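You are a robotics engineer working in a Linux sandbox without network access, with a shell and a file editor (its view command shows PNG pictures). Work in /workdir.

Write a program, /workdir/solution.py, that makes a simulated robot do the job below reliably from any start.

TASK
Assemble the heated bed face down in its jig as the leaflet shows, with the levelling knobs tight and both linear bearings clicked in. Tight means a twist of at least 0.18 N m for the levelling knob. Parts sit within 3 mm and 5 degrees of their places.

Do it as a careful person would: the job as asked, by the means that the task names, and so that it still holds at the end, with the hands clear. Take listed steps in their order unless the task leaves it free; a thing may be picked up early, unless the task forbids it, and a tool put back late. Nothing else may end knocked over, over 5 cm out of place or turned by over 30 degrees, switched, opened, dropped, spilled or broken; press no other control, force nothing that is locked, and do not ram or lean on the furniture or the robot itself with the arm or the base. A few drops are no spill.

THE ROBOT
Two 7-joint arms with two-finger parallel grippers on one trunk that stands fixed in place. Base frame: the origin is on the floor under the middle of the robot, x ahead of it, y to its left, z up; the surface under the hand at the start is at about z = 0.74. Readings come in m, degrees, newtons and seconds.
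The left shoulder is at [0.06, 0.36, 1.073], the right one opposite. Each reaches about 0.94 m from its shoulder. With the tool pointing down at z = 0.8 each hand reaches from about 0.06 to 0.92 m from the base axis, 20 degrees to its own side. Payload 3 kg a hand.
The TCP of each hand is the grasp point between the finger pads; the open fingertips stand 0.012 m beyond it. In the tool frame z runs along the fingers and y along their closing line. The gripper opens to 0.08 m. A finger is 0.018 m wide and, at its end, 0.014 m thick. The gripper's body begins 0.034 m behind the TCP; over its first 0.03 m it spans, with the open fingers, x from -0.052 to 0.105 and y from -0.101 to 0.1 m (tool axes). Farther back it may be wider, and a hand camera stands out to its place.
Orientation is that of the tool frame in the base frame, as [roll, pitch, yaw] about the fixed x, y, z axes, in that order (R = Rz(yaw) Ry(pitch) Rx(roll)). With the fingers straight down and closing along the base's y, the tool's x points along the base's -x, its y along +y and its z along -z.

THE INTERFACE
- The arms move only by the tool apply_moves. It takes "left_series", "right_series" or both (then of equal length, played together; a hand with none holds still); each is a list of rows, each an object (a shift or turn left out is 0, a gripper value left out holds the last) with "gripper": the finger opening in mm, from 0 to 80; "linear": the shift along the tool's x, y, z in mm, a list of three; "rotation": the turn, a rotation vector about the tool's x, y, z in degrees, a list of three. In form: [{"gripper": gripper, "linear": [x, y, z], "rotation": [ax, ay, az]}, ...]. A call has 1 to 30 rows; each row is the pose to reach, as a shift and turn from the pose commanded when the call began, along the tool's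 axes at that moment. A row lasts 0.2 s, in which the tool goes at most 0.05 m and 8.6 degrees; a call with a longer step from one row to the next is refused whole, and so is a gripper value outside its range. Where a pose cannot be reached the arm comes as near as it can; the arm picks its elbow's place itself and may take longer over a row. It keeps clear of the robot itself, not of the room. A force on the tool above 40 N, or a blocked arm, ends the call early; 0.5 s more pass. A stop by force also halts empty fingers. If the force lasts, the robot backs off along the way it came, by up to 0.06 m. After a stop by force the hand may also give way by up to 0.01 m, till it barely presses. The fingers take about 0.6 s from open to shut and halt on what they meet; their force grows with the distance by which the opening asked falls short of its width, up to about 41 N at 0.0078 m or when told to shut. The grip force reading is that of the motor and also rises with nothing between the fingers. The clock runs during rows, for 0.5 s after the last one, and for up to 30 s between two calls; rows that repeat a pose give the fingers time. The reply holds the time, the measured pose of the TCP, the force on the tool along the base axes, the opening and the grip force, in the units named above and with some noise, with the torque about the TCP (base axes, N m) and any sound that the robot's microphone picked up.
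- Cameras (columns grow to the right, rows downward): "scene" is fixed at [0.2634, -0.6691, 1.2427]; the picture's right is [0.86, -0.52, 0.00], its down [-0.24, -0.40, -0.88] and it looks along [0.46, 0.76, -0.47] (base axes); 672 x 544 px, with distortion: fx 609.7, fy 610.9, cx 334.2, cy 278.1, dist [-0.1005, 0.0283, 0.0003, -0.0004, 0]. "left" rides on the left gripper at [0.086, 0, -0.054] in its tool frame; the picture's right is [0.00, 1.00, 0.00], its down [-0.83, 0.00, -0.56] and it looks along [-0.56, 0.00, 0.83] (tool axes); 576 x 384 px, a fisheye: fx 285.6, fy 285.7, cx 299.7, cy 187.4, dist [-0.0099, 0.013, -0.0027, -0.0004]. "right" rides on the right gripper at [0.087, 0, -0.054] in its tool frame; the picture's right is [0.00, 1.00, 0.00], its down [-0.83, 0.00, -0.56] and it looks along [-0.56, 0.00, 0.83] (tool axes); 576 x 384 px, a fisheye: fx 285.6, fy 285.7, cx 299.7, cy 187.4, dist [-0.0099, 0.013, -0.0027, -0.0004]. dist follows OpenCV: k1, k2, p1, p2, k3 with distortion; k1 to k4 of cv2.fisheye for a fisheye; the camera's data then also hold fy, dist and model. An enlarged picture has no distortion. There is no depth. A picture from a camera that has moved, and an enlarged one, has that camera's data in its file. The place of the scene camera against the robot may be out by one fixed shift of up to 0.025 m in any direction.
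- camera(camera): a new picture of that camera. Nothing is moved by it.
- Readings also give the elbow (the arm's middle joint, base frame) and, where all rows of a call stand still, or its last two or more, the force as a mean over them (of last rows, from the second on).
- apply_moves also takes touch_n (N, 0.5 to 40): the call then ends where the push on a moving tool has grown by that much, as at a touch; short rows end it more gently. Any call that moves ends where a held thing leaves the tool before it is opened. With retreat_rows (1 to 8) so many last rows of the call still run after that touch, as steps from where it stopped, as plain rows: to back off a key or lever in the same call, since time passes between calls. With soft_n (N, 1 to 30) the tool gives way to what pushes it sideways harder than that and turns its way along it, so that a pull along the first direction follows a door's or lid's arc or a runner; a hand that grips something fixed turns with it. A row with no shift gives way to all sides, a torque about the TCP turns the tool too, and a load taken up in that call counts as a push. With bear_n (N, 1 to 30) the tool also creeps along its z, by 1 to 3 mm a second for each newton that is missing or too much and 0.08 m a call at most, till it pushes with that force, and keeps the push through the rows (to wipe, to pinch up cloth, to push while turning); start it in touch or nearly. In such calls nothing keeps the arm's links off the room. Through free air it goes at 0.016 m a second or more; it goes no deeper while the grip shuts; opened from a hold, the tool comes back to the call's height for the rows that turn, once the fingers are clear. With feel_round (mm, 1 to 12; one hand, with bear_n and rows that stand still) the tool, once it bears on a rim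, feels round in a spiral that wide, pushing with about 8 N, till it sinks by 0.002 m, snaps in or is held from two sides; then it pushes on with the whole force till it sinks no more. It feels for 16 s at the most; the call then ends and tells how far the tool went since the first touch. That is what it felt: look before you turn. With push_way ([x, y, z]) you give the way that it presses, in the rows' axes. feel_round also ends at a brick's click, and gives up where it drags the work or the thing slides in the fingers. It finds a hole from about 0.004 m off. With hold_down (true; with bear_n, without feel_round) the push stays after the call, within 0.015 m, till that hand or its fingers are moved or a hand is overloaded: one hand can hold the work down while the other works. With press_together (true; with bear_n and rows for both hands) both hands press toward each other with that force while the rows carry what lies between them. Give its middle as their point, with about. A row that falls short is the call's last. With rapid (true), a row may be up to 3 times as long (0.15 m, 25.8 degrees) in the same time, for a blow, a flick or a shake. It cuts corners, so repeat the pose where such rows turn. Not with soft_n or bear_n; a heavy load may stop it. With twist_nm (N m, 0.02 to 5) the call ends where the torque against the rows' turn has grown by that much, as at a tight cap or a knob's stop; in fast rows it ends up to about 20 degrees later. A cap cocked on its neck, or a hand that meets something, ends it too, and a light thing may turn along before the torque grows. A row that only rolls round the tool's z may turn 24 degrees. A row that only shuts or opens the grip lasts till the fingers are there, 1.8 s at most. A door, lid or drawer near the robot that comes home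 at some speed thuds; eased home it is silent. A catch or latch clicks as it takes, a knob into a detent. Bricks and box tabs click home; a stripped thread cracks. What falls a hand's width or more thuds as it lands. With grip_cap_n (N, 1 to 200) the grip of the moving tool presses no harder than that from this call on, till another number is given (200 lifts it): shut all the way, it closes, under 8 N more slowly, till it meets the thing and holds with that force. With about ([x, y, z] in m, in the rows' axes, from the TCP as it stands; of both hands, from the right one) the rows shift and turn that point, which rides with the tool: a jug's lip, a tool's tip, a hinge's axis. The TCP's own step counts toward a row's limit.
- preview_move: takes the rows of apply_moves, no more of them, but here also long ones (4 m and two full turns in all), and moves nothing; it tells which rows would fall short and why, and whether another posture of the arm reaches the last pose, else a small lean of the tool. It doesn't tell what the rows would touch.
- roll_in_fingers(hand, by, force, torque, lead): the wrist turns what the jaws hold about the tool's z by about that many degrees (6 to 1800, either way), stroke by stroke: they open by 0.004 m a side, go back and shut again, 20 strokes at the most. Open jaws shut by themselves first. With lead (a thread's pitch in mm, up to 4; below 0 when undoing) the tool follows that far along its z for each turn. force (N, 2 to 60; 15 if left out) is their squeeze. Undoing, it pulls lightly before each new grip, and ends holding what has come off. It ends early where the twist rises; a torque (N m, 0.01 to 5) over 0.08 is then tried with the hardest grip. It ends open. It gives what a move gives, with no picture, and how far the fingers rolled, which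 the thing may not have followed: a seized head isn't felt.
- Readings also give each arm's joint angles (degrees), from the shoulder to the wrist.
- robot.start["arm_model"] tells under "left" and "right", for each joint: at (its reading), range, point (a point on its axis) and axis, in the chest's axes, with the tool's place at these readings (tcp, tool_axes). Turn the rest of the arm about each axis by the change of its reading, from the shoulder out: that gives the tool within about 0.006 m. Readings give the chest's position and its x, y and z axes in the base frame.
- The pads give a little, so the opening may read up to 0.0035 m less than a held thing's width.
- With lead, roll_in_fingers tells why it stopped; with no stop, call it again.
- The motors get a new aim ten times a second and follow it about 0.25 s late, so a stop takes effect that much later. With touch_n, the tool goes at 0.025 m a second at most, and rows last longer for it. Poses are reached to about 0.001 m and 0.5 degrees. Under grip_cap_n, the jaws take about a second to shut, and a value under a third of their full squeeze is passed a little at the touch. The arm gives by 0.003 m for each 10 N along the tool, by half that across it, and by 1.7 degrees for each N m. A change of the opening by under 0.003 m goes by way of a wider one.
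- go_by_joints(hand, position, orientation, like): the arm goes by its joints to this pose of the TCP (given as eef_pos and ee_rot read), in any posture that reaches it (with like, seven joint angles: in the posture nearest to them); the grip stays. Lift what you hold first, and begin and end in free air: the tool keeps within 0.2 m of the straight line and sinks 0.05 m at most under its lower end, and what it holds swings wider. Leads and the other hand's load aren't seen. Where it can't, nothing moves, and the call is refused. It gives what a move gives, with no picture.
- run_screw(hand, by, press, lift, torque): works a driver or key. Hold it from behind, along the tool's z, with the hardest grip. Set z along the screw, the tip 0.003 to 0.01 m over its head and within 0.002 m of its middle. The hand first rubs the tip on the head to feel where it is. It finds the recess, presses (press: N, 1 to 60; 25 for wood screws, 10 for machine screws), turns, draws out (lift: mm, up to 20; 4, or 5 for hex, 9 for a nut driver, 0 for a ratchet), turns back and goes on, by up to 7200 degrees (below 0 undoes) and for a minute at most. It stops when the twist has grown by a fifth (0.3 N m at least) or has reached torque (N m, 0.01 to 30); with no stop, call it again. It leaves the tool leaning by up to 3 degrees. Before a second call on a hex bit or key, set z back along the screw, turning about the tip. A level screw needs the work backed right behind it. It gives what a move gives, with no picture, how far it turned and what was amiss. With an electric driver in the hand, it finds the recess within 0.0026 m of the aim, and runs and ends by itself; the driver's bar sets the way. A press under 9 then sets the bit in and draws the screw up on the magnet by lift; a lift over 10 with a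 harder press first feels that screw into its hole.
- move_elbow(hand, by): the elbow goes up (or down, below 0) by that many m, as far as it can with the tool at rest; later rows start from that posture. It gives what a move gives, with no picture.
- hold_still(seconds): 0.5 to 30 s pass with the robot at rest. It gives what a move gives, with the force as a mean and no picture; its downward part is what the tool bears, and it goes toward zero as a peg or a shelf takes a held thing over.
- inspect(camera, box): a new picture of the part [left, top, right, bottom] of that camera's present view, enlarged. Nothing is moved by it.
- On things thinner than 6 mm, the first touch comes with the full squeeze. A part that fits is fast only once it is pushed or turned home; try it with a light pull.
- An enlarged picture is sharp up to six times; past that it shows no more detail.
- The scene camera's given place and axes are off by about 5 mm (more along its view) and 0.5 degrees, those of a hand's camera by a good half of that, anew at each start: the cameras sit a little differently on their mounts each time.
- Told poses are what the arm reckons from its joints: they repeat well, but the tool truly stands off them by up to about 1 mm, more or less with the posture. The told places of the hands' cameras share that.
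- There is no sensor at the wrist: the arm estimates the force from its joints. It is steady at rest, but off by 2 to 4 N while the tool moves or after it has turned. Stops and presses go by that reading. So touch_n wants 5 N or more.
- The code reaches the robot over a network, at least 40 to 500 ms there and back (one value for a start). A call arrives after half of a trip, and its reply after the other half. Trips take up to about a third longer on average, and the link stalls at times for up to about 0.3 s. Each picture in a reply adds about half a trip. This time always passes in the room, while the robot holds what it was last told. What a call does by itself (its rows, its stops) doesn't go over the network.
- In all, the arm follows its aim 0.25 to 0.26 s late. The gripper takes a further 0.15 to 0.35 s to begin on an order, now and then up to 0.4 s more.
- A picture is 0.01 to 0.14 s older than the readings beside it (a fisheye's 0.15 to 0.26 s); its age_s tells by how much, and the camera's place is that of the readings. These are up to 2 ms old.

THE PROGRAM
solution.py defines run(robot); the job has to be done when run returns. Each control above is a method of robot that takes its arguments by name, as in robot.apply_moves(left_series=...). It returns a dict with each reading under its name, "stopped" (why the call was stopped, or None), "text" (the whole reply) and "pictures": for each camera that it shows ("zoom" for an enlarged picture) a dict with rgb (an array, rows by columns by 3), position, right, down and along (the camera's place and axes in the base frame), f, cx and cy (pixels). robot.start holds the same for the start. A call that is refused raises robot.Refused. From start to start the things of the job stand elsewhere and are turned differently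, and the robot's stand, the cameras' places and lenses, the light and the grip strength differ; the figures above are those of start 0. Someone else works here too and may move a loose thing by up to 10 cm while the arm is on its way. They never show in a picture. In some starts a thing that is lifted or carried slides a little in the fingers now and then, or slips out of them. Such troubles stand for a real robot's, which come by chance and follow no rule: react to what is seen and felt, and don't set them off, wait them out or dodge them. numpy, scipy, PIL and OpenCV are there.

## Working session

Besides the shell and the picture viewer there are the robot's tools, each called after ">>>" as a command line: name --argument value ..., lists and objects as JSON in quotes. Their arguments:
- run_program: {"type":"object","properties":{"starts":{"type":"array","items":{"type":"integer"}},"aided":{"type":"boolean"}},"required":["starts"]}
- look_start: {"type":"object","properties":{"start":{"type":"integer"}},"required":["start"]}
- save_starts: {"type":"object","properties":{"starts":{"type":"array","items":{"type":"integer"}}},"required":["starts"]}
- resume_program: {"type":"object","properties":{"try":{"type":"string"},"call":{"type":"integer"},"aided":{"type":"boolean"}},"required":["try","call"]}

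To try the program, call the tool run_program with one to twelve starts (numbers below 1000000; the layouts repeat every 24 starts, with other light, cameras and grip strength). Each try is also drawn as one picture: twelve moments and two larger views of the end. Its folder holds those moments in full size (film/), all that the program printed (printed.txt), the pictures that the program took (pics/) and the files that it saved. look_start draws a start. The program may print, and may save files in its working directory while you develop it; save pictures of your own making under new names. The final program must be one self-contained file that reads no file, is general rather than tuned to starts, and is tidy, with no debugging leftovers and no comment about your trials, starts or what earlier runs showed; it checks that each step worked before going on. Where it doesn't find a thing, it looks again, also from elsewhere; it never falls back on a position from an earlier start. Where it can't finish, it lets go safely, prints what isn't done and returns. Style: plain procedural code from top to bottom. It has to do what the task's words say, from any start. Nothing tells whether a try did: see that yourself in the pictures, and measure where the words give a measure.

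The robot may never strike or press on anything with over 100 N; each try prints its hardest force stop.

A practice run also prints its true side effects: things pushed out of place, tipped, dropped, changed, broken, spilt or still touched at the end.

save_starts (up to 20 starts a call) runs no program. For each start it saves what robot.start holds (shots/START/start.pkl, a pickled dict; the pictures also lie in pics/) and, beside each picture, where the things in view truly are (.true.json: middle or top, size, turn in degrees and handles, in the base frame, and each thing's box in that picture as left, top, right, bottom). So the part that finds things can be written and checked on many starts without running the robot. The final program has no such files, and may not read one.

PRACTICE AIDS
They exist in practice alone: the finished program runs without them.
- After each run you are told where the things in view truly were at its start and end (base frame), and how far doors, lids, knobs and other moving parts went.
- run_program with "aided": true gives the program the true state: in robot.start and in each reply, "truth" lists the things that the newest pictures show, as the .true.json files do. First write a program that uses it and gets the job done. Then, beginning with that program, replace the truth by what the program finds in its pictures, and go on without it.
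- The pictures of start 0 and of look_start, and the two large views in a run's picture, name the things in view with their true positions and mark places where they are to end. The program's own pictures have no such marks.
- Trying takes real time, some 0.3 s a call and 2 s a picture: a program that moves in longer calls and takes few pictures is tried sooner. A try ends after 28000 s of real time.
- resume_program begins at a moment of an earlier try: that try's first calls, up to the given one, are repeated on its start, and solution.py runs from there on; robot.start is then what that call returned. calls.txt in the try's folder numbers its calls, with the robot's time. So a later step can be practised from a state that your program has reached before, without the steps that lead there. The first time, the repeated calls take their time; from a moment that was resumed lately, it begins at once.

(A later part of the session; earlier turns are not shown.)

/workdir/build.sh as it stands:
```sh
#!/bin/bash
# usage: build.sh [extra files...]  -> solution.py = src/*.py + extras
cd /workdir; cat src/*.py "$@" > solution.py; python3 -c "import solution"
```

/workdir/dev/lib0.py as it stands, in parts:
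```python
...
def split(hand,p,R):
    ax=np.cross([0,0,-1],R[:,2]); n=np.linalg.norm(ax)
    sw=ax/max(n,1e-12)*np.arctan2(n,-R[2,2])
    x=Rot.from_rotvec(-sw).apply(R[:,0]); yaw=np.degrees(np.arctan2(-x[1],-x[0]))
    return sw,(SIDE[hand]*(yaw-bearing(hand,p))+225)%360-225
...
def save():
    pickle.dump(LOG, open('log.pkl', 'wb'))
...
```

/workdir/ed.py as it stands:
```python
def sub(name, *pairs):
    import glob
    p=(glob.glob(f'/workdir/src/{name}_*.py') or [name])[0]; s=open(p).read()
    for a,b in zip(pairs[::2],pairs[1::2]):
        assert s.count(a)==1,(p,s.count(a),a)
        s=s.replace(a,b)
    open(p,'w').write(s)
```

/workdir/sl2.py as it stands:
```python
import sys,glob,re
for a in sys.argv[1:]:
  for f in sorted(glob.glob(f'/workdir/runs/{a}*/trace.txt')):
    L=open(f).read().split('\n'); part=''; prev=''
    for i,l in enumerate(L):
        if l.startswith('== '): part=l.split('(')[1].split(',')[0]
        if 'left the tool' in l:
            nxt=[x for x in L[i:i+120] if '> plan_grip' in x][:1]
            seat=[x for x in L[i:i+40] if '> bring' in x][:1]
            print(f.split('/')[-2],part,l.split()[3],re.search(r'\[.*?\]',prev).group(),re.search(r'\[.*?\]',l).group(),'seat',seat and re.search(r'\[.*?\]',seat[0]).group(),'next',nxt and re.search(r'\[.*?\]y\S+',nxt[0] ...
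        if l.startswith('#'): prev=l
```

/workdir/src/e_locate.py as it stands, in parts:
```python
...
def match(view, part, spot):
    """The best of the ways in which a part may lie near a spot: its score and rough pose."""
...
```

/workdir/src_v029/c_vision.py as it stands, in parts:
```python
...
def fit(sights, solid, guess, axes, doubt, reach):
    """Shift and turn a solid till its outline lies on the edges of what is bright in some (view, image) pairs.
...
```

```bash
cd /workdir && cat > mg.py <<'E'
import sys,glob,re,collections,numpy as np
D=collections.defaultdict(list)
for a in sys.argv[1:]:
  for f in sorted(glob.glob(f'/workdir/runs/{a}*/trace.txt')):
    run=f.split('/')[-2].replace('_start','_'); part='-'; G={}; L=open(f).read().split('\n'); first=set()
    for i,l in enumerate(L):
        if l.startswith('== '): part=l.split('(')[1].split(',')[0]
        m=re.match(r'  fit(\d+) pic(\d+) (\S+) .* q=([\d.]+)',l)
        if m:
            who=m[3].replace('refine<','').split('<')[0]
            if who=='measure_loose':
                prev=[x for x in L[max(0,i-12):i] if x.startswith('  >')][-1:]
                who='pick' if prev and 'plan_grip' in prev[0] else 'locate'
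            if who=='measure_fitted' and not any('> bring' in x and x.endswith('True') for x in L[max(0,i-12):i]): continue
            k=(who,part if who not in('sight_bed','calibrate') else '',m[2]); G[k]=max(G.get(k,(0,)),(float(m[4]),f'{run}:{m[1]}'))
    for k,v in G.items(): D[k[:2]].append(v)
for k in sorted(D):
    if k[0]=='match_askew': continue
    v=sorted(x for x in D[k] if x[0]>(.45 if k[0] in('locate','pick') else -1)); q=np.array([x[0] for x in v])
    print(*k,len(v),'p2/10/50',np.percentile(q,[2,10,50]).round(2),' '.join(f'{a}@{b}' for a,b in v[:4]))
E
python3 mg.py 023 025 026 027 028 029
```

```text
calibrate  130 p2/10/50 [0.59 0.61 0.64] 0.58@023_9:1 0.58@026_87:2 0.58@028_99:2 0.59@023_51:1
locate bearing 238 p2/10/50 [0.56 1.   1.  ] 0.56@028_99:405 0.56@028_99:409 0.56@028_99:411 0.56@028_99:413
locate cable guide 138 p2/10/50 [0.83 0.86 0.91] 0.62@027_107:47 0.82@027_107:31 0.82@027_110:18 0.83@023_42:7
locate carriage 87 p2/10/50 [0.48 0.96 0.98] 0.47@027_101:196 0.47@028_106:93 0.49@027_101:120 0.49@027_101:169
locate knob 434 p2/10/50 [0.59 0.93 0.99] 0.5@027_97:156 0.52@027_98:504 0.52@028_101:143 0.52@028_103:144
locate short spacer 95 p2/10/50 [0.99 0.99 1.  ] 0.96@027_107:68 0.97@028_99:18 0.99@023_31:21 0.99@023_42:19
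locate spacer 342 p2/10/50 [0.87 1.   1.  ] 0.59@027_103:68 0.65@026_86:112 0.65@026_86:88 0.83@027_96:79
measure_fitted bearing 99 p2/10/50 [0.7  0.72 0.76] 0.7@023_42:187 0.7@025_75:203 0.7@026_88:193 0.7@026_90:188
measure_fitted cable guide 61 p2/10/50 [0.81 0.81 0.83] 0.8@029_118:10 0.81@023_42:12 0.81@025_73:13 0.81@026_93:13
measure_fitted carriage 61 p2/10/50 [0.86 0.86 0.87] 0.86@023_39:84 0.86@025_72:78 0.86@025_78:75 0.86@025_81:75
measure_fitted knob 231 p2/10/50 [0.91 0.94 0.98] 0.76@027_105:251 0.89@026_95:140 0.9@023_5:137 0.9@028_105:220
measure_fitted short spacer 62 p2/10/50 [0.92 0.92 0.93] 0.91@026_86:22 0.92@023_31:25 0.92@023_36:36 0.92@025_72:25
measure_fitted spacer 187 p2/10/50 [0.93 0.93 0.94] 0.93@023_51:57 0.93@025_73:60 0.93@025_77:36 0.93@025_80:52
measure_held bearing 192 p2/10/50 [0. 0. 1.] 0.0@023_31:203 0.0@023_39:185 0.0@023_56:176 0.0@023_5:177
measure_held cable guide 110 p2/10/50 [0.69 0.84 0.93] 0.38@027_107:38 0.66@029_112:8 0.67@025_76:9 0.77@027_110:28
measure_held carriage 73 p2/10/50 [0.74 0.87 0.93] 0.71@028_103:82 0.71@029_28:83 0.77@028_100:121 0.77@029_28:92
measure_held knob 332 p2/10/50 [0.81 0.88 1.  ] 0.47@029_118:156 0.76@025_81:152 0.76@027_104:438 0.78@027_102:376
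measure_held short spacer 80 p2/10/50 [0.94 1.   1.  ] 0.77@027_105:29 0.93@027_102:54 0.94@028_99:20 0.97@025_75:20
measure_held spacer 283 p2/10/50 [0.89 1.   1.  ] 0.77@027_98:130 0.78@023_39:44 0.8@023_36:45 0.8@029_108:34
pick bearing 175 p2/10/50 [1. 1. 1.] 0.79@027_107:426 0.8@028_111:320 0.98@028_110:263 1.0@023_31:205
pick cable guide 130 p2/10/50 [0.86 0.89 0.97] 0.83@027_107:33 0.83@027_107:44 0.85@025_73:7 0.86@027_107:36
pick carriage 92 p2/10/50 [0.93 0.96 1.  ] 0.93@027_101:143 0.93@027_101:192 0.93@028_103:92 0.94@027_103:136
pick knob 428 p2/10/50 [0.79 0.97 1.  ] 0.54@027_98:333 0.58@027_98:418 0.68@027_98:720 0.7@027_104:398
pick short spacer 93 p2/10/50 [0.96 1.   1.  ] 0.89@027_110:55 0.91@027_107:82 0.97@027_102:53 1.0@023_31:22
pick spacer 337 p2/10/50 [0.91 1.   1.  ] 0.87@026_86:110 0.88@026_86:108 0.89@026_86:81 0.89@027_97:59
sight_bed  1138 p2/10/50 [0.06 0.87 0.94] 0.0@027_103:264 0.0@027_103:267 0.0@027_103:270 0.0@027_103:273
```

```bash
cd /workdir && python3 -c "
from PIL import Image
import glob
im=Image.open(glob.glob('runs/029_start28/fit082*')[0]); im.resize((900,900)).save('tmp/m.png')"
```

```text
(no output)
```

View /workdir/tmp/m.png

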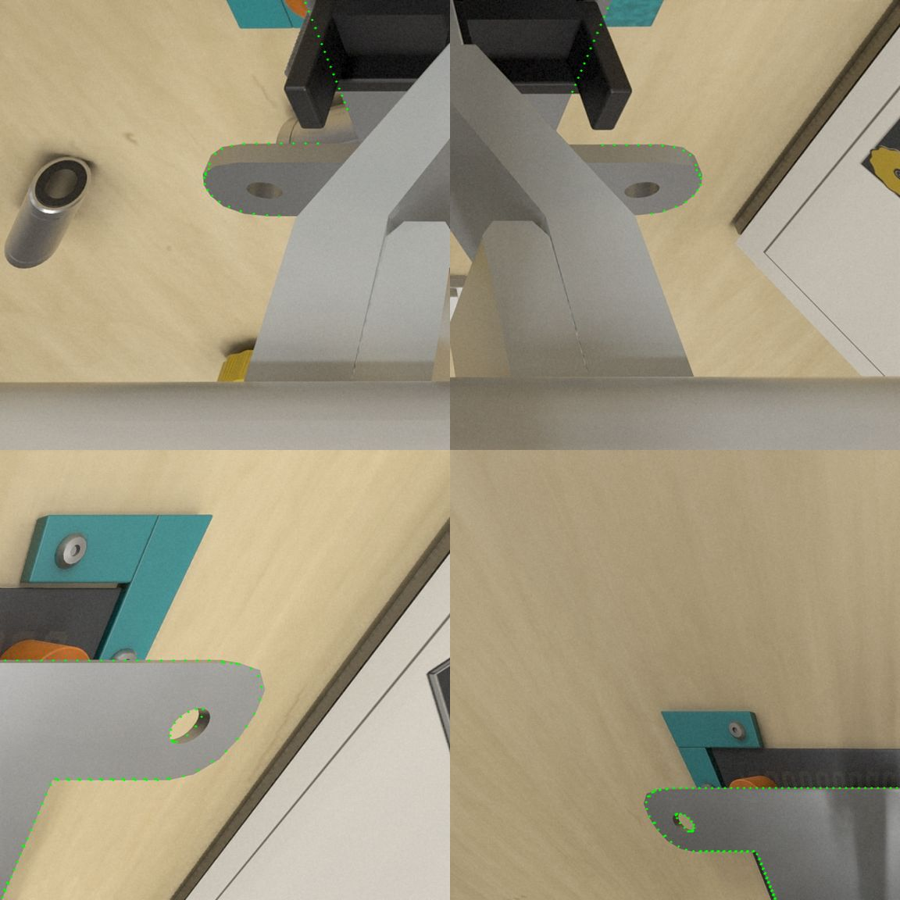

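```bash
cd /workdir && python3 - <<'E'
from ed import sub
sub('e', "for doubt, reach in ((as_taken, 40), (slid, 90)):", "for doubt, reach, needed in ((as_taken, 40, 0.75), (slid, 90, 0.6)):", "        if share > 0.75:\n", "        if share > needed:\n")
E
./build.sh dev/hook.py && rm -rf src_v029 && cp -r src src_v030
```

```text
(no output)
```

>>> run_program --starts '[120,121,122,123,124,125,126,127,128,129,130,131]'

```text
start 120: the program ran to its end; ended at 1323 s after 714 calls; force stops 0; side effects: none; picture: runs/030_start120/film.png
truly, at the start (base frame, m): cable guide middle [0.605, -0.006, 0.747], turned 43.0 degrees; short silicone spacer middle [0.688, -0.022, 0.747], turned -110.0 degrees; silicone spacer middle [0.569, 0.107, 0.749], turned -81.0 degrees; silicone spacer middle [0.759, 0.001, 0.749], turned 66.0 degrees; silicone spacer middle [0.666, -0.142, 0.749], turned 145.0 degrees; bed carriage middle [0.773, 0.482, 0.749], turned 150.0 degrees; linear bearing middle [0.827, -0.078, 0.747], turned -152.0 degrees; linear bearing middle [0.422, -0.133, 0.747], turned 171.0 degrees; levelling knob middle [0.717, 0.314, 0.747], turned -54.0 degrees; levelling knob middle [0.821, -0.263, 0.747], turned -138.0 degrees; levelling knob middle [0.534, -0.181, 0.747], turned -20.0 degrees; levelling knob middle [0.548, 0.261, 0.747], turned -138.0 degrees; heated bed middle [0.705, 0.14, 0.758], turned -90.0 degrees; pinned planet carrier middle [0.63, -0.345, 0.755], turned -70.0 degrees; bare stepper motor middle [0.62, -0.455, 0.771], turned -86.0 degrees; ring gear housing middle [0.757, -0.418, 0.751], turned -78.0 degrees
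truly, at the end (base frame, m): cable guide middle [0.78, 0.084, 0.75], turned -91.0 degrees; short silicone spacer middle [0.775, 0.07, 0.753], turned -116.0 degrees; silicone spacer middle [0.775, 0.21, 0.752], turned -57.0 degrees; silicone spacer middle [0.635, 0.071, 0.752], turned 106.0 degrees; silicone spacer middle [0.636, 0.21, 0.752], turned -160.0 degrees; bed carriage middle [0.706, 0.14, 0.77], turned 90.0 degrees; linear bearing middle [0.669, 0.141, 0.775], turned -91.0 degrees; linear bearing middle [0.743, 0.14, 0.774], turned -90.0 degrees; levelling knob middle [0.775, 0.21, 0.77], turned -126.0 degrees; levelling knob middle [0.635, 0.071, 0.77], turned 140.0 degrees; levelling knob middle [0.635, 0.211, 0.77], turned -58.0 degrees; levelling knob middle [0.775, 0.07, 0.77], turned 99.0 degrees; bare stepper motor middle [0.62, -0.455, 0.771], turned -86.0 degrees; pinned planet carrier middle [0.63, -0.345, 0.755], turned -70.0 degrees; ring gear housing middle [0.757, -0.418, 0.751], turned -78.0 degrees; bearing bridge middle [0.778, -0.756, 0.758], turned -98.0 degrees
The heated bed is assembled.

start 121: the program ran to its end; ended at 1645 s after 780 calls; force stops 0; side effects: none; picture: runs/030_start121/film.png
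truly, at the start (base frame, m): cable guide middle [0.425, -0.337, 0.747], turned 178.0 degrees; short silicone spacer middle [0.784, 0.0, 0.747], turned 101.0 degrees; silicone spacer middle [0.851, -0.31, 0.749], turned 3.0 degrees; silicone spacer middle [0.715, -0.355, 0.749], turned -163.0 degrees; silicone spacer middle [0.758, -0.198, 0.749], turned 138.0 degrees; bed carriage middle [0.569, 0.273, 0.749], turned -59.0 degrees; linear bearing middle [0.669, -0.178, 0.747], turned -151.0 degrees; linear bearing middle [0.497, -0.06, 0.747], turned -12.0 degrees; levelling knob middle [0.636, -0.115, 0.747], turned -74.0 degrees; levelling knob middle [0.523, -0.149, 0.747], turned -132.0 degrees; levelling knob middle [0.584, -0.252, 0.747], turned 157.0 degrees; levelling knob middle [0.501, 0.084, 0.747], turned -33.0 degrees; pinned planet carrier middle [0.58, -0.445, 0.755], turned -70.0 degrees; heated bed middle [0.655, 0.04, 0.758], turned -90.0 degrees; bare stepper motor middle [0.57, -0.555, 0.771], turned -86.0 degrees; ring gear housing middle [0.707, -0.519, 0.751], turned -78.0 degrees
truly, at the end (base frame, m): cable guide middle [0.73, -0.016, 0.75], turned -91.0 degrees; short silicone spacer middle [0.724, -0.03, 0.753], turned -172.0 degrees; silicone spacer middle [0.584, -0.029, 0.752], turned 9.0 degrees; silicone spacer middle [0.585, 0.11, 0.752], turned -132.0 degrees; silicone spacer middle [0.725, 0.11, 0.752], turned -167.0 degrees; bed carriage middle [0.655, 0.04, 0.77], turned -90.0 degrees; linear bearing middle [0.618, 0.04, 0.775], turned -90.0 degrees; linear bearing middle [0.692, 0.04, 0.774], turned -90.0 degrees; levelling knob middle [0.585, 0.11, 0.77], turned -148.0 degrees; levelling knob middle [0.725, 0.11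, 0.77], turned -154.0 degrees; levelling knob middle [0.584, -0.03, 0.77], turned 142.0 degrees; levelling knob middle [0.724, -0.03, 0.77], turned -141.0 degrees; bare stepper motor middle [0.57, -0.555, 0.771], turned -86.0 degrees; pinned planet carrier middle [0.58, -0.445, 0.755], turned -70.0 degrees; ring gear housing middle [0.707, -0.519, 0.751], turned -78.0 degrees; bearing bridge middle [0.727, -0.857, 0.758], turned -98.0 degrees
The heated bed is assembled.

start 122: the program ran to its end; ended at 1311 s after 724 calls; force stops 0; side effects: none; picture: runs/030_start122/film.png
truly, at the start (base frame, m): cable guide middle [0.804, 0.041, 0.747], turned -20.0 degrees; short silicone spacer middle [0.692, -0.068, 0.747], turned -74.0 degrees; silicone spacer middle [0.822, 0.115, 0.749], turned 135.0 degrees; silicone spacer middle [0.508, 0.143, 0.749], turned 125.0 degrees; silicone spacer middle [0.848, -0.105, 0.749], turned -144.0 degrees; bed carriage middle [0.691, 0.535, 0.749], turned 118.0 degrees; linear bearing middle [0.772, -0.163, 0.747], turned -152.0 degrees; linear bearing middle [0.717, -0.007, 0.747], turned 149.0 degrees; levelling knob middle [0.717, 0.049, 0.747], turned 88.0 degrees; levelling knob middle [0.575, -0.038, 0.747], turned -16.0 degrees; levelling knob middle [0.672, -0.17, 0.747], turned 158.0 degrees; levelling knob middle [0.672, 0.341, 0.747], turned 11.0 degrees; pinned planet carrier middle [0.63, -0.295, 0.755], turned -70.0 degrees; bare stepper motor middle [0.62, -0.405, 0.771], turned -86.0 degrees; ring gear housing middle [0.757, -0.368, 0.751], turned -78.0 degrees; heated bed middle [0.705, 0.19, 0.758], turned -90.0 degrees
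truly, at the end (base frame, m): cable guide middle [0.78, 0.134, 0.75], turned -90.0 degrees; short silicone spacer middle [0.775, 0.12, 0.753], turned -64.0 degrees; silicone spacer middle [0.634, 0.12, 0.752], turned -74.0 degrees; bed carriage middle [0.704, 0.19, 0.77], turned 90.0 degrees; linear bearing middle [0.667, 0.19, 0.775], turned -90.0 degrees; linear bearing middle [0.741, 0.19, 0.774], turned 90.0 degrees; levelling knob middle [0.635, 0.12, 0.77], turned 67.0 degrees; levelling knob middle [0.775, 0.26, 0.77], turned -71.0 degrees; levelling knob middle [0.635, 0.26, 0.77], turned 120.0 degrees; levelling knob middle [0.775, 0.12, 0.77], turned -121.0 degrees; bare stepper motor middle [0.62, -0.405, 0.771], turned -86.0 degrees; pinned planet carrier middle [0.63, -0.295, 0.755], turned -70.0 degrees; ring gear housing middle [0.757, -0.368, 0.751], turned -78.0 degrees; bearing bridge middle [0.778, -0.706, 0.758], turned -98.0 degrees
The heated bed is assembled.

start 123: the program ran to its end; ended at 1594 s after 933 calls; force stops 0; side effects: none; picture: runs/030_start123/film.png
truly, at the start (base frame, m): cable guide middle [0.771, 0.028, 0.747], turned 57.0 degrees; short silicone spacer middle [0.585, -0.086, 0.747], turned -69.0 degrees; silicone spacer middle [0.541, -0.024, 0.749], turned -70.0 degrees; silicone spacer middle [0.492, -0.073, 0.749], turned 178.0 degrees; silicone spacer middle [0.495, 0.144, 0.749], turned 178.0 degrees; bed carriage middle [0.625, 0.429, 0.749], turned 87.0 degrees; linear bearing middle [0.655, 0.033, 0.747], turned 166.0 degrees; linear bearing middle [0.411, 0.073, 0.747], turned 174.0 degrees; levelling knob middle [0.602, -0.173, 0.747], turned 3.0 degrees; levelling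 knob middle [0.875, -0.172, 0.747], turned 24.0 degrees; levelling knob middle [0.799, -0.165, 0.747], turned -169.0 degrees; levelling knob middle [0.8, 0.364, 0.747], turned 95.0 degrees; heated bed middle [0.705, 0.19, 0.758], turned -90.0 degrees; pinned planet carrier middle [0.63, -0.295, 0.755], turned -70.0 degrees; bare stepper motor middle [0.62, -0.405, 0.771], turned -86.0 degrees; ring gear housing middle [0.757, -0.369, 0.751], turned -78.0 degrees
truly, at the end (base frame, m): cable guide middle [0.78, 0.134, 0.75], turned -89.0 degrees; short silicone spacer middle [0.774, 0.12, 0.753], turned 27.0 degrees; silicone spacer middle [0.634, 0.12, 0.752], turned -45.0 degrees; silicone spacer middle [0.635, 0.26, 0.752], turned -147.0 degrees; silicone spacer middle [0.775, 0.26, 0.752], turned -113.0 degrees; bed carriage middle [0.704, 0.19, 0.77], turned 90.0 degrees; linear bearing middle [0.667, 0.19, 0.775], turned 90.0 degrees; linear bearing middle [0.741, 0.19, 0.774], turned 90.0 degrees; levelling knob middle [0.775, 0.26, 0.77], turned 27.0 degrees; levelling knob middle [0.635, 0.12, 0.77], turned -9.0 degrees; levelling knob middle [0.635, 0.26, 0.77], turned 122.0 degrees; levelling knob middle [0.775, 0.12, 0.77], turned 44.0 degrees; bare stepper motor middle [0.62, -0.405, 0.771], turned -86.0 degrees; pinned planet carrier middle [0.63, -0.295, 0.755], turned -70.0 degrees; ring gear housing middle [0.757, -0.369, 0.751], turned -78.0 degrees; bearing bridge middle [0.777, -0.707, 0.758], turned -98.0 degrees
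The heated bed is assembled.

start 124: the program ran to its end; ended at 1293 s after 702 calls; force stops 0; side effects: none; picture: runs/030_start124/film.png
truly, at the start (base frame, m): cable guide middle [0.915, -0.229, 0.747], turned 136.0 degrees; short silicone spacer middle [0.825, 0.053, 0.747], turned 20.0 degrees; silicone spacer middle [0.736, -0.158, 0.749], turned -169.0 degrees; silicone spacer middle [0.514, 0.05, 0.749], turned 44.0 degrees; silicone spacer middle [0.767, -0.344, 0.749], turned -99.0 degrees; bed carriage middle [0.575, 0.341, 0.749], turned 10.0 degrees; linear bearing middle [0.623, -0.058, 0.747], turned -157.0 degrees; linear bearing middle [0.517, -0.106, 0.747], turned 58.0 degrees; levelling knob middle [0.548, -0.252, 0.747], turned -164.0 degrees; levelling knob middle [0.641, -0.147, 0.747], turned -106.0 degrees; levelling knob middle [0.726, -0.079, 0.747], turned -86.0 degrees; levelling knob middle [0.776, 0.285, 0.747], turned -19.0 degrees; heated bed middle [0.705, 0.09, 0.758], turned -90.0 degrees; pinned planet carrier middle [0.63, -0.395, 0.755], turned -70.0 degrees; bare stepper motor middle [0.62, -0.505, 0.771], turned -86.0 degrees; leaflet middle [0.969, 0.07, 0.873], turned -90.0 degrees
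truly, at the end (base frame, m): cable guide middle [0.78, 0.034, 0.75], turned -88.0 degrees; short silicone spacer middle [0.774, 0.02, 0.753], turned -54.0 degrees; silicone spacer middle [0.635, 0.161, 0.752], turned -143.0 degrees; silicone spacer middle [0.775, 0.16, 0.752], turned 84.0 degrees; silicone spacer middle [0.635, 0.021, 0.752], turned -60.0 degrees; bed carriage middle [0.705, 0.091, 0.77], turned -90.0 degrees; linear bearing middle [0.668, 0.091, 0.775], turned -90.0 degrees; linear bearing middle [0.742, 0.091, 0.774], turned 90.0 degrees; levelling knob middle [0.635, 0.16, 0.77], turned 165.0 degrees; levelling knob middle [0.775, 0.16, 0.77], turned -144.0 degrees; levelling knob middle [0.635, 0.02, 0.77], turned -120.0 degrees; levelling knob middle [0.775, 0.02, 0.77], turned -157.0 degrees; bare stepper motor middle [0.62, -0.505, 0.771], turned -86.0 degrees; pinned planet carrier middle [0.63, -0.395, 0.755], turned -70.0 degrees; ring gear housing middle [0.757, -0.468, 0.751], turned -78.0 degrees; bearing bridge middle [0.778, -0.806, 0.758], turned -98.0 degrees
The heated bed is assembled.

start 125: the program ran to its end; ended at 1222 s after 667 calls; force stops 0; side effects: none; picture: runs/030_start125/film.png
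truly, at the start (base frame, m): cable guide middle [0.563, -0.024, 0.747], turned -24.0 degrees; short silicone spacer middle [0.663, -0.037, 0.747], turned 9.0 degrees; silicone spacer middle [0.908, -0.116, 0.749], turned 48.0 degrees; silicone spacer middle [0.594, 0.036, 0.749], turned -110.0 degrees; silicone spacer middle [0.444, 0.091, 0.749], turned 114.0 degrees; bed carriage middle [0.511, 0.421, 0.749], turned -94.0 degrees; linear bearing middle [0.484, 0.066, 0.747], turned 78.0 degrees; linear bearing middle [0.687, -0.166, 0.747], turned -1.0 degrees; levelling knob middle [0.771, 0.016, 0.747], turned -64.0 degrees; levelling knob middle [0.528, -0.134, 0.747], turned 175.0 degrees; levelling knob middle [0.468, -0.018, 0.747], turned -11.0 degrees; levelling knob middle [0.76, 0.342, 0.747], turned -19.0 degrees; pinned planet carrier middle [0.58, -0.295, 0.755], turned -70.0 degrees; bare stepper motor middle [0.57, -0.405, 0.771], turned -86.0 degrees; heated bed middle [0.655, 0.19, 0.758], turned -90.0 degrees; ring gear housing middle [0.707, -0.369, 0.751], turned -78.0 degrees
truly, at the end (base frame, m): cable guide middle [0.73, 0.134, 0.75], turned -90.0 degrees; short silicone spacer middle [0.725, 0.12, 0.753], turned 69.0 degrees; silicone spacer middle [0.585, 0.121, 0.752], turned 104.0 degrees; silicone spacer middle [0.585, 0.261, 0.752], turned -88.0 degrees; silicone spacer middle [0.726, 0.26, 0.752], turned 174.0 degrees; bed carriage middle [0.655, 0.19, 0.77], turned -90.0 degrees; linear bearing middle [0.692, 0.19, 0.774], turned 90.0 degrees; linear bearing middle [0.618, 0.19, 0.775], turned -90.0 degrees; levelling knob middle [0.585, 0.12, 0.77], turned 166.0 degrees; levelling knob middle [0.725, 0.26, 0.77], turned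 141.0 degrees; levelling knob middle [0.725, 0.12, 0.77], turned -112.0 degrees; levelling knob middle [0.585, 0.26, 0.77], turned -156.0 degrees; bare stepper motor middle [0.57, -0.405, 0.771], turned -86.0 degrees; pinned planet carrier middle [0.58, -0.295, 0.755], turned -70.0 degrees; bearing bridge middle [0.727, -0.707, 0.758], turned -98.0 degrees; ring gear housing middle [0.707, -0.369, 0.751], turned -78.0 degrees
The heated bed is assembled.

start 126: the program ran to its end; ended at 1248 s after 638 calls; force stops 0; side effects: none; picture: runs/030_start126/film.png
truly, at the start (base frame, m): cable guide middle [0.871, -0.184, 0.747], turned 22.0 degrees; short silicone spacer middle [0.414, -0.042, 0.747], turned -120.0 degrees; silicone spacer middle [0.496, 0.093, 0.749], turned 65.0 degrees; silicone spacer middle [0.68, 0.022, 0.749], turned -179.0 degrees; silicone spacer middle [0.678, -0.273, 0.749], turned -28.0 degrees; bed carriage middle [0.553, 0.401, 0.749], turned 48.0 degrees; linear bearing middle [0.671, -0.103, 0.747], turned -130.0 degrees; linear bearing middle [0.746, -0.041, 0.747], turned 115.0 degrees; levelling knob middle [0.5, 0.033, 0.747], turned -32.0 degrees; levelling knob middle [0.6, -0.108, 0.747], turned -157.0 degrees; levelling knob middle [0.605, -0.254, 0.747], turned 137.0 degrees; levelling knob middle [0.733, 0.302, 0.747], turned -143.0 degrees; heated bed middle [0.655, 0.14, 0.758], turned -90.0 degrees; pinned planet carrier middle [0.58, -0.345, 0.755], turned -70.0 degrees; bare stepper motor middle [0.57, -0.455, 0.771], turned -86.0 degrees; ring gear housing middle [0.707, -0.419, 0.751], turned -78.0 degrees
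truly, at the end (base frame, m): cable guide middle [0.73, 0.084, 0.75], turned -90.0 degrees; short silicone spacer middle [0.724, 0.07, 0.753], turned -95.0 degrees; silicone spacer middle [0.584, 0.071, 0.752], turned 43.0 degrees; bed carriage middle [0.655, 0.141, 0.77], turned 90.0 degrees; linear bearing middle [0.618, 0.141, 0.775], turned -90.0 degrees; linear bearing middle [0.692, 0.14, 0.774], turned 90.0 degrees; levelling knob middle [0.725, 0.07, 0.77], turned -105.0 degrees; levelling knob middle [0.585, 0.21, 0.77], turned 159.0 degrees; levelling knob middle [0.585, 0.07, 0.77], turned 143.0 degrees; levelling knob middle [0.725, 0.21, 0.77], turned 176.0 degrees; bare stepper motor middle [0.57, -0.455, 0.771], turned -86.0 degrees; pinned planet carrier middle [0.58, -0.345, 0.755], turned -70.0 degrees; ring gear housing middle [0.707, -0.419, 0.751], turned -78.0 degrees; bearing bridge middle [0.727, -0.757, 0.758], turned -98.0 degrees; leaflet middle [0.899, -0.59, 0.873], turned -90.0 degrees
The heated bed is assembled.

start 127: the program ran to its end; ended at 1628 s after 855 calls; force stops 0; side effects: none; picture: runs/030_start127/film.png
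truly, at the start (base frame, m): cable guide middle [0.731, -0.088, 0.747], turned 23.0 degrees; short silicone spacer middle [0.668, -0.077, 0.747], turned 123.0 degrees; silicone spacer middle [0.446, -0.065, 0.749], turned -128.0 degrees; silicone spacer middle [0.809, 0.018, 0.749], turned 121.0 degrees; silicone spacer middle [0.843, -0.272, 0.749], turned -77.0 degrees; bed carriage middle [0.598, 0.424, 0.749], turned 149.0 degrees; linear bearing middle [0.529, -0.174, 0.747], turned -145.0 degrees; linear bearing middle [0.485, -0.279, 0.747], turned 79.0 degrees; levelling knob middle [0.609, -0.21, 0.747], turned 135.0 degrees; levelling knob middle [0.511, -0.02, 0.747], turned -20.0 degrees; levelling knob middle [0.59, -0.061, 0.747], turned -115.0 degrees; levelling knob middle [0.463, 0.136, 0.747], turned 134.0 degrees; pinned planet carrier middle [0.58, -0.395, 0.755], turned -70.0 degrees; bare stepper motor middle [0.57, -0.505, 0.771], turned -86.0 degrees; heated bed middle [0.655, 0.09, 0.758], turned -90.0 degrees; ring gear housing middle [0.707, -0.468, 0.751], turned -78.0 degrees
truly, at the end (base frame, m): cable guide middle [0.73, 0.033, 0.75], turned -90.0 degrees; short silicone spacer middle [0.725, 0.02, 0.753], turned 127.0 degrees; silicone spacer middle [0.585, 0.16, 0.752], turned 56.0 degrees; silicone spacer middle [0.585, 0.02, 0.752], turned -42.0 degrees; bed carriage middle [0.656, 0.09, 0.77], turned 90.0 degrees; linear bearing middle [0.693, 0.09, 0.774], turned -90.0 degrees; linear bearing middle [0.619, 0.09, 0.775], turned 90.0 degrees; levelling knob middle [0.585, 0.02, 0.77], turned 39.0 degrees; levelling knob middle [0.725, 0.16, 0.77], turned -45.0 degrees; levelling knob middle [0.585, 0.16, 0.77], turned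 171.0 degrees; levelling knob middle [0.725, 0.02, 0.77], turned 0.0 degrees; bare stepper motor middle [0.57, -0.505, 0.771], turned -86.0 degrees; pinned planet carrier middle [0.58, -0.395, 0.755], turned -70.0 degrees; ring gear housing middle [0.707, -0.468, 0.751], turned -78.0 degrees; bearing bridge middle [0.728, -0.806, 0.758], turned -98.0 degrees; leaflet middle [0.899, -0.64, 0.873], turned -90.0 degrees
The heated bed is assembled.

start 128: the program ran to its end; ended at 1250 s after 633 calls; force stops 0; side effects: none; picture: runs/030_start128/film.png
truly, at the start (base frame, m): cable guide middle [0.558, -0.124, 0.747], turned 66.0 degrees; short silicone spacer middle [0.607, -0.207, 0.747], turned 54.0 degrees; silicone spacer middle [0.832, 0.189, 0.749], turned 157.0 degrees; silicone spacer middle [0.728, -0.228, 0.749], turned 14.0 degrees; silicone spacer middle [0.567, 0.162, 0.749], turned -5.0 degrees; bed carriage middle [0.605, 0.459, 0.749], turned 100.0 degrees; linear bearing middle [0.734, 0.001, 0.747], turned -171.0 degrees; linear bearing middle [0.679, -0.124, 0.747], turned -22.0 degrees; levelling knob middle [0.498, 0.082, 0.747], turned 166.0 degrees; levelling knob middle [0.664, -0.061, 0.747], turned 63.0 degrees; levelling knob middle [0.564, -0.041, 0.747], turned 4.0 degrees; levelling knob middle [0.747, 0.376, 0.747], turned -51.0 degrees; pinned planet carrier middle [0.63, -0.295, 0.755], turned -70.0 degrees; bare stepper motor middle [0.62, -0.405, 0.771], turned -86.0 degrees; heated bed middle [0.705, 0.19, 0.758], turned -90.0 degrees; ring gear housing middle [0.757, -0.368, 0.751], turned -78.0 degrees
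truly, at the end (base frame, m): cable guide middle [0.78, 0.134, 0.75], turned -90.0 degrees; short silicone spacer middle [0.774, 0.12, 0.753], turned 155.0 degrees; silicone spacer middle [0.635, 0.26, 0.752], turned 91.0 degrees; silicone spacer middle [0.634, 0.121, 0.752], turned 69.0 degrees; silicone spacer middle [0.775, 0.26, 0.752], turned 40.0 degrees; bed carriage middle [0.705, 0.19, 0.77], turned 89.0 degrees; linear bearing middle [0.742, 0.19, 0.774], turned 90.0 degrees; linear bearing middle [0.668, 0.191, 0.775], turned -90.0 degrees; levelling knob middle [0.775, 0.12, 0.77], turned 29.0 degrees; levelling knob middle [0.635, 0.121, 0.77], turned 10.0 degrees; levelling knob middle [0.775, 0.26, 0.77], turned -18.0 degrees; levelling knob middle [0.635, 0.261, 0.77], turned -161.0 degrees; bare stepper motor middle [0.62, -0.405, 0.771], turned -86.0 degrees; pinned planet carrier middle [0.63, -0.295, 0.755], turned -70.0 degrees; ring gear housing middle [0.757, -0.368, 0.751], turned -78.0 degrees; bearing bridge middle [0.778, -0.706, 0.758], turned -98.0 degrees
The heated bed is assembled.

start 129: the program ran to its end; ended at 1230 s after 692 calls; force stops 0; side effects: none; picture: runs/030_start129/film.png
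truly, at the start (base frame, m): cable guide middle [0.81, 0.042, 0.747], turned -69.0 degrees; short silicone spacer middle [0.602, 0.176, 0.747], turned -3.0 degrees; silicone spacer middle [0.605, 0.089, 0.749], turned -82.0 degrees; silicone spacer middle [0.829, -0.148, 0.749], turned 15.0 degrees; silicone spacer middle [0.872, -0.127, 0.749], turned 78.0 degrees; bed carriage middle [0.713, 0.513, 0.749], turned -138.0 degrees; linear bearing middle [0.672, -0.12, 0.747], turned -166.0 degrees; linear bearing middle [0.739, 0.036, 0.747], turned 87.0 degrees; levelling knob middle [0.566, 0.229, 0.747], turned 28.0 degrees; levelling knob middle [0.596, -0.04, 0.747], turned 149.0 degrees; levelling knob middle [0.66, 0.041, 0.747], turned 122.0 degrees; levelling knob middle [0.885, 0.496, 0.747], turned -135.0 degrees; heated bed middle [0.755, 0.24, 0.758], turned -90.0 degrees; pinned planet carrier middle [0.68, -0.245, 0.755], turned -70.0 degrees; bare stepper motor middle [0.67, -0.355, 0.771], turned -86.0 degrees; ring gear housing middle [0.807, -0.318, 0.751], turned -78.0 degrees
truly, at the end (base frame, m): cable guide middle [0.83, 0.184, 0.75], turned -90.0 degrees; short silicone spacer middle [0.824, 0.17, 0.753], turned 36.0 degrees; silicone spacer middle [0.685, 0.31, 0.752], turned 86.0 degrees; silicone spacer middle [0.684, 0.171, 0.752], turned 153.0 degrees; bed carriage middle [0.755, 0.241, 0.77], turned 90.0 degrees; linear bearing middle [0.718, 0.241, 0.775], turned 90.0 degrees; linear bearing middle [0.792, 0.241, 0.774], turned 90.0 degrees; levelling knob middle [0.825, 0.17, 0.77], turned -71.0 degrees; levelling knob middle [0.825, 0.31, 0.77], turned 142.0 degrees; levelling knob middle [0.685, 0.31, 0.77], turned 68.0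 degrees; levelling knob middle [0.685, 0.17, 0.77], turned 111.0 degrees; bare stepper motor middle [0.67, -0.355, 0.771], turned -86.0 degrees; bearing bridge middle [0.828, -0.656, 0.758], turned -98.0 degrees; pinned planet carrier middle [0.68, -0.245, 0.755], turned -70.0 degrees; ring gear housing middle [0.807, -0.318, 0.751], turned -78.0 degrees
The heated bed is assembled.

start 130: the program ran to its end; ended at 1118 s after 632 calls; force stops 0; side effects: none; picture: runs/030_start130/film.png
truly, at the start (base frame, m): cable guide middle [0.683, -0.17, 0.747], turned 157.0 degrees; short silicone spacer middle [0.489, -0.157, 0.747], turned 26.0 degrees; silicone spacer middle [0.829, -0.21, 0.749], turned -146.0 degrees; silicone spacer middle [0.815, -0.032, 0.749], turned -81.0 degrees; silicone spacer middle [0.678, -0.033, 0.749], turned -111.0 degrees; bed carriage middle [0.526, 0.438, 0.749], turned 92.0 degrees; linear bearing middle [0.492, 0.094, 0.747], turned 75.0 degrees; linear bearing middle [0.779, 0.022, 0.747], turned -144.0 degrees; levelling knob middle [0.698, 0.346, 0.747], turned -5.0 degrees; levelling knob middle [0.55, -0.023, 0.747], turned -54.0 degrees; levelling knob middle [0.632, -0.098, 0.747], turned 17.0 degrees; levelling knob middle [0.759, 0.349, 0.747], turned 8.0 degrees; pinned planet carrier middle [0.63, -0.295, 0.755], turned -70.0 degrees; bare stepper motor middle [0.62, -0.405, 0.771], turned -86.0 degrees; ring gear housing middle [0.757, -0.368, 0.751], turned -78.0 degrees; heated bed middle [0.705, 0.19, 0.758], turned -90.0 degrees
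truly, at the end (base frame, m): cable guide middle [0.78, 0.134, 0.75], turned -91.0 degrees; short silicone spacer middle [0.774, 0.12, 0.753], turned 40.0 degrees; silicone spacer middle [0.635, 0.121, 0.752], turned -106.0 degrees; silicone spacer middle [0.635, 0.26, 0.752], turned -18.0 degrees; silicone spacer middle [0.775, 0.26, 0.752], turned -77.0 degrees; bed carriage middle [0.705, 0.19, 0.77], turned 90.0 degrees; linear bearing middle [0.742, 0.19, 0.774], turned 90.0 degrees; linear bearing middle [0.668, 0.19, 0.775], turned -90.0 degrees; levelling knob middle [0.775, 0.26, 0.77], turned -100.0 degrees; levelling knob middle [0.775, 0.12, 0.77], turned -142.0 degrees; levelling knob middle [0.635, 0.12, 0.77], turned -13.0 degrees; levelling knob middle [0.635, 0.26, 0.77], turned -92.0 degrees; bare stepper motor middle [0.62, -0.405, 0.771], turned -86.0 degrees; pinned planet carrier middle [0.63, -0.295, 0.755], turned -70.0 degrees; ring gear housing middle [0.757, -0.368, 0.751], turned -78.0 degrees; bearing bridge middle [0.778, -0.706, 0.758], turned -98.0 degrees
The heated bed is assembled.

start 131: the program ran to its end; ended at 1415 s after 672 calls; force stops 0; side effects: none; picture: runs/030_start131/film.png
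truly, at the start (base frame, m): cable guide middle [0.537, 0.195, 0.747], turned 50.0 degrees; short silicone spacer middle [0.83, -0.048, 0.747], turned -11.0 degrees; silicone spacer middle [0.763, -0.119, 0.749], turned 156.0 degrees; silicone spacer middle [0.659, -0.177, 0.749], turned -165.0 degrees; silicone spacer middle [0.735, 0.099, 0.749], turned -107.0 degrees; bed carriage middle [0.618, 0.489, 0.749], turned 29.0 degrees; linear bearing middle [0.664, -0.021, 0.747], turned -141.0 degrees; linear bearing middle [0.683, 0.049, 0.747], turned -92.0 degrees; levelling knob middle [0.773, 0.04, 0.747], turned -32.0 degrees; levelling knob middle [0.498, -0.043, 0.747], turned 18.0 degrees; levelling knob middle [0.652, -0.119, 0.747], turned 43.0 degrees; levelling knob middle [0.794, 0.394, 0.747], turned -9.0 degrees; pinned planet carrier middle [0.63, -0.245, 0.755], turned -70.0 degrees; bare stepper motor middle [0.62, -0.355, 0.771], turned -86.0 degrees; ring gear housing middle [0.757, -0.318, 0.751], turned -78.0 degrees; heated bed middle [0.705, 0.24, 0.758], turned -90.0 degrees
truly, at the end (base frame, m): cable guide middle [0.78, 0.184, 0.75], turned -90.0 degrees; short silicone spacer middle [0.774, 0.17, 0.753], turned 84.0 degrees; silicone spacer middle [0.634, 0.171, 0.752], turned -163.0 degrees; silicone spacer middle [0.636, 0.31, 0.752], turned -99.0 degrees; silicone spacer middle [0.776, 0.31, 0.752], turned -98.0 degrees; bed carriage middle [0.706, 0.241, 0.77], turned -90.0 degrees; linear bearing middle [0.743, 0.241, 0.774], turned -90.0 degrees; linear bearing middle [0.669, 0.241, 0.775], turned -90.0 degrees; levelling knob middle [0.634, 0.171, 0.77], turned -101.0 degrees; levelling knob middle [0.774, 0.17, 0.77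], turned -45.0 degrees; levelling knob middle [0.635, 0.311, 0.77], turned -25.0 degrees; levelling knob middle [0.775, 0.31, 0.77], turned -91.0 degrees; bare stepper motor middle [0.62, -0.355, 0.771], turned -86.0 degrees; bearing bridge middle [0.778, -0.656, 0.758], turned -98.0 degrees; pinned planet carrier middle [0.63, -0.245, 0.755], turned -70.0 degrees; ring gear housing middle [0.757, -0.318, 0.751], turned -78.0 degrees
The heated bed is assembled.
```

```bash
cd /workdir && cat build.sh && ls && python3 sl2.py 030 2>&1 | tail -40
```

```text
#!/bin/bash
# usage: build.sh [extra files...]  -> solution.py = src/*.py + extras
cd /workdir; cat src/*.py "$@" > solution.py; python3 -c "import solution"
an.py
build.sh
dev
dl.py
ed.py
kn.py
mg.py
mont.py
off.py
pics
runs
shots
sl.py
sl2.py
solution.py
src
src_v016
src_v018
src_v020
src_v022
src_v025
src_v027
src_v030
start0
tmp
tr.py
030_start120 bearing let_go<bring<fit_part [669.  140.8 811.7] [669.1 140.5 811.9] seat [668.2 140.5 774. ] next []
030_start121 cable guide fly<cross<travel [ 400.4 -179.9  811.8] [ 515.2 -119.2  811.1] seat [724.6 -30.8 743.2] next [ 389.6 -161.2  747.9]y-180t90,
030_start127 cable guide fly<cross<travel [ 421.2 -179.7  812.7] [578.1 -67.7 813. ] seat [725.5  20.3 743. ] next [473.6 -91.6 740. ]y164t0,
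030_start127 spacer let_go<bring<fit_part [585.7 159.2 812.2] [585.7 159.5 812.4] seat [585.4 159.9 743.3] next [579.5 183.2 745.1]y19t1,
030_start127 bearing let_go<seize<pick [ 479.3 -179.7  812. ] [ 479.4 -179.8  812.1] seat [] next [ 479.3 -179.5  747.6]y-104t0,
030_start127 bearing fly<seize<pick [ 479.1 -179.5  754.6] [ 478.4 -179.6  811.8] seat [] next [ 478.4 -178.7  747.6]y-103t0,
```

```bash
cd /workdir && python3 an.py 030 2>&1 | tail -60 | cut -c1-220
```

```text
120 | ca33:.pd.p~i sh82:.pi sp107:.pi sp132:.pd.pi sp179:.pd.pi ca226:.P.pi kn268:.pi17[14,29,26,50,22] kn345:.pi16[21,30,37,46,42] kn419:.pi16[3,30,51,43,39] kn493:.pd.pi17[35,41,8,45,43] be592:.p~~i!POPM be642:.pd.pI!M
121 | ca33:.pd.p!IF.pd.pi sh139:.pd.pi sp186:.pd.pi sp233:.pd.pi sp280:.pd.pi ca327:.pi kn355:.pi18[50,6,21,44,18] kn435:.pi18[32,-12,33,37,23] kn515:.pi17[11,53,31,55,30] kn592:.pd.pi16[-4,26,37,30,30] be688:.pi be718:.
122 | ca33:.pd.pi sh79:.p~i sp106:.pi sp131:.pd.pi sp176:.pd.pi ca223:.pi kn251:.pi20[28,17,40,40,39] kn337:.pi15[-3,-12,70,29,52] kn411:.P.pd.pi16[-1,31,61,26,44] kn514:S.pd.pi18[46,16,-2,53,46] be634:.pi be664:.pd.pi
123 | ca33:.pi sh60:.p~i sp87:.pi sp112:.pi sp137:.P.pi ca176:.P.pd.pi kn245:.pi41[11,28,27,28,51] kn394:.pi77[38,31,61,80,56] kn651:.pd.pi18[-20,56,41,26,35] kn753:.pd.pi18[23,47,32,2,43] be855:.....pi be897:.pi
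124 | ca33:.pd.pi sh80:.pd.pi sp125:.pi sp150:.pd.pi sp197:.pd.pi ca244:.pi kn272:.pi19[14,13,31,29,31] kn355:.pi18[7,27,24,8,41] kn435:.pd.pi17[14,27,18,33,26] kn534:.pd.pi18[23,14,4,32,23] be636:.pi be666:.pi
125 | ca33:.PS.pd.pi sh104:.pi sp129:.pi sp154:.pi sp179:.GG.pd.pi ca247:.pi kn275:.pi16[2,22,20,42,35] kn349:.pi17[21,-3,32,40,22] kn426:.pi17[19,47,-3,24,36] kn503:.pi16[-8,25,25,44,40] be577:.pi be607:.pd.pi
126 | ca33:.pd.pi sh80:.pi sp105:.pi sp130:.pi sp155:.pd.pi ca202:.pi kn230:.pi16[-8,30,27,28,40] kn304:.pi16[14,21,49,42,21] kn378:.pi16[11,22,36,29,20] kn452:.pd.pi16[15,18,38,41,31] be548:.pd.pi be602:.pi
127 | ca33:.pd.p!IF.pi sh120:.pi sp145:.pi sp170:.pd.pI!F.pi sp254:.pd.P..pi ca314:.pi kn342:.p~i19[17,11,67,39,32] kn427:.pi16[13,18,56,35,35] kn501:.pi16[7,30,69,48,57] kn575:.pd.pi17[35,49,34,11,62] be674:.pi be704:.p
128 | ca33:.pi sh60:.pd.pi sp107:.pi sp132:.pi sp157:.pd.pi ca204:.pi kn232:.pi17[6,33,24,57,49] kn309:.pi18[10,43,3,47,18] kn389:.pi18[13,57,22,51,42] kn469:.pi16[-4,55,38,37,33] be543:.pi be573:.pd.pi
129 | ca33:.p~i sh60:.pi sp85:.pi sp110:.pd.pi sp157:.pd.pi ca204:.pi kn232:.pi18[28,19,17,22,31] kn312:.pi16[3,37,29,29,43] kn386:.pi21[38,23,5,50,32] kn475:.pd.pi26[4,39,33,24,34] be602:.pi be632:.pd.pi
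130 | ca33:.pd.pi sh80:.pi sp105:.pi sp130:.pd.pi sp177:.pd.pi ca224:.pi kn252:.pi16[-13,27,60,55,32] kn326:.pi18[15,30,34,10,54] kn406:.pi19[47,-2,24,13,19] kn489:.pi17[19,11,48,52,21] be566:.pi be596:.pi
131 | ca33:.pd.pi sh80:.pd.pi sp127:.pi sp152:.pd.pi sp199:.pd.pi ca246:.pi kn274:.pi21[42,23,12,35,27] kn363:.pi17[18,21,-1,29,35] kn443:.p~i18[49,13,20,31,23] kn525:.pi18[-2,36,17,26,54] be605:.pi be635:.pi
```

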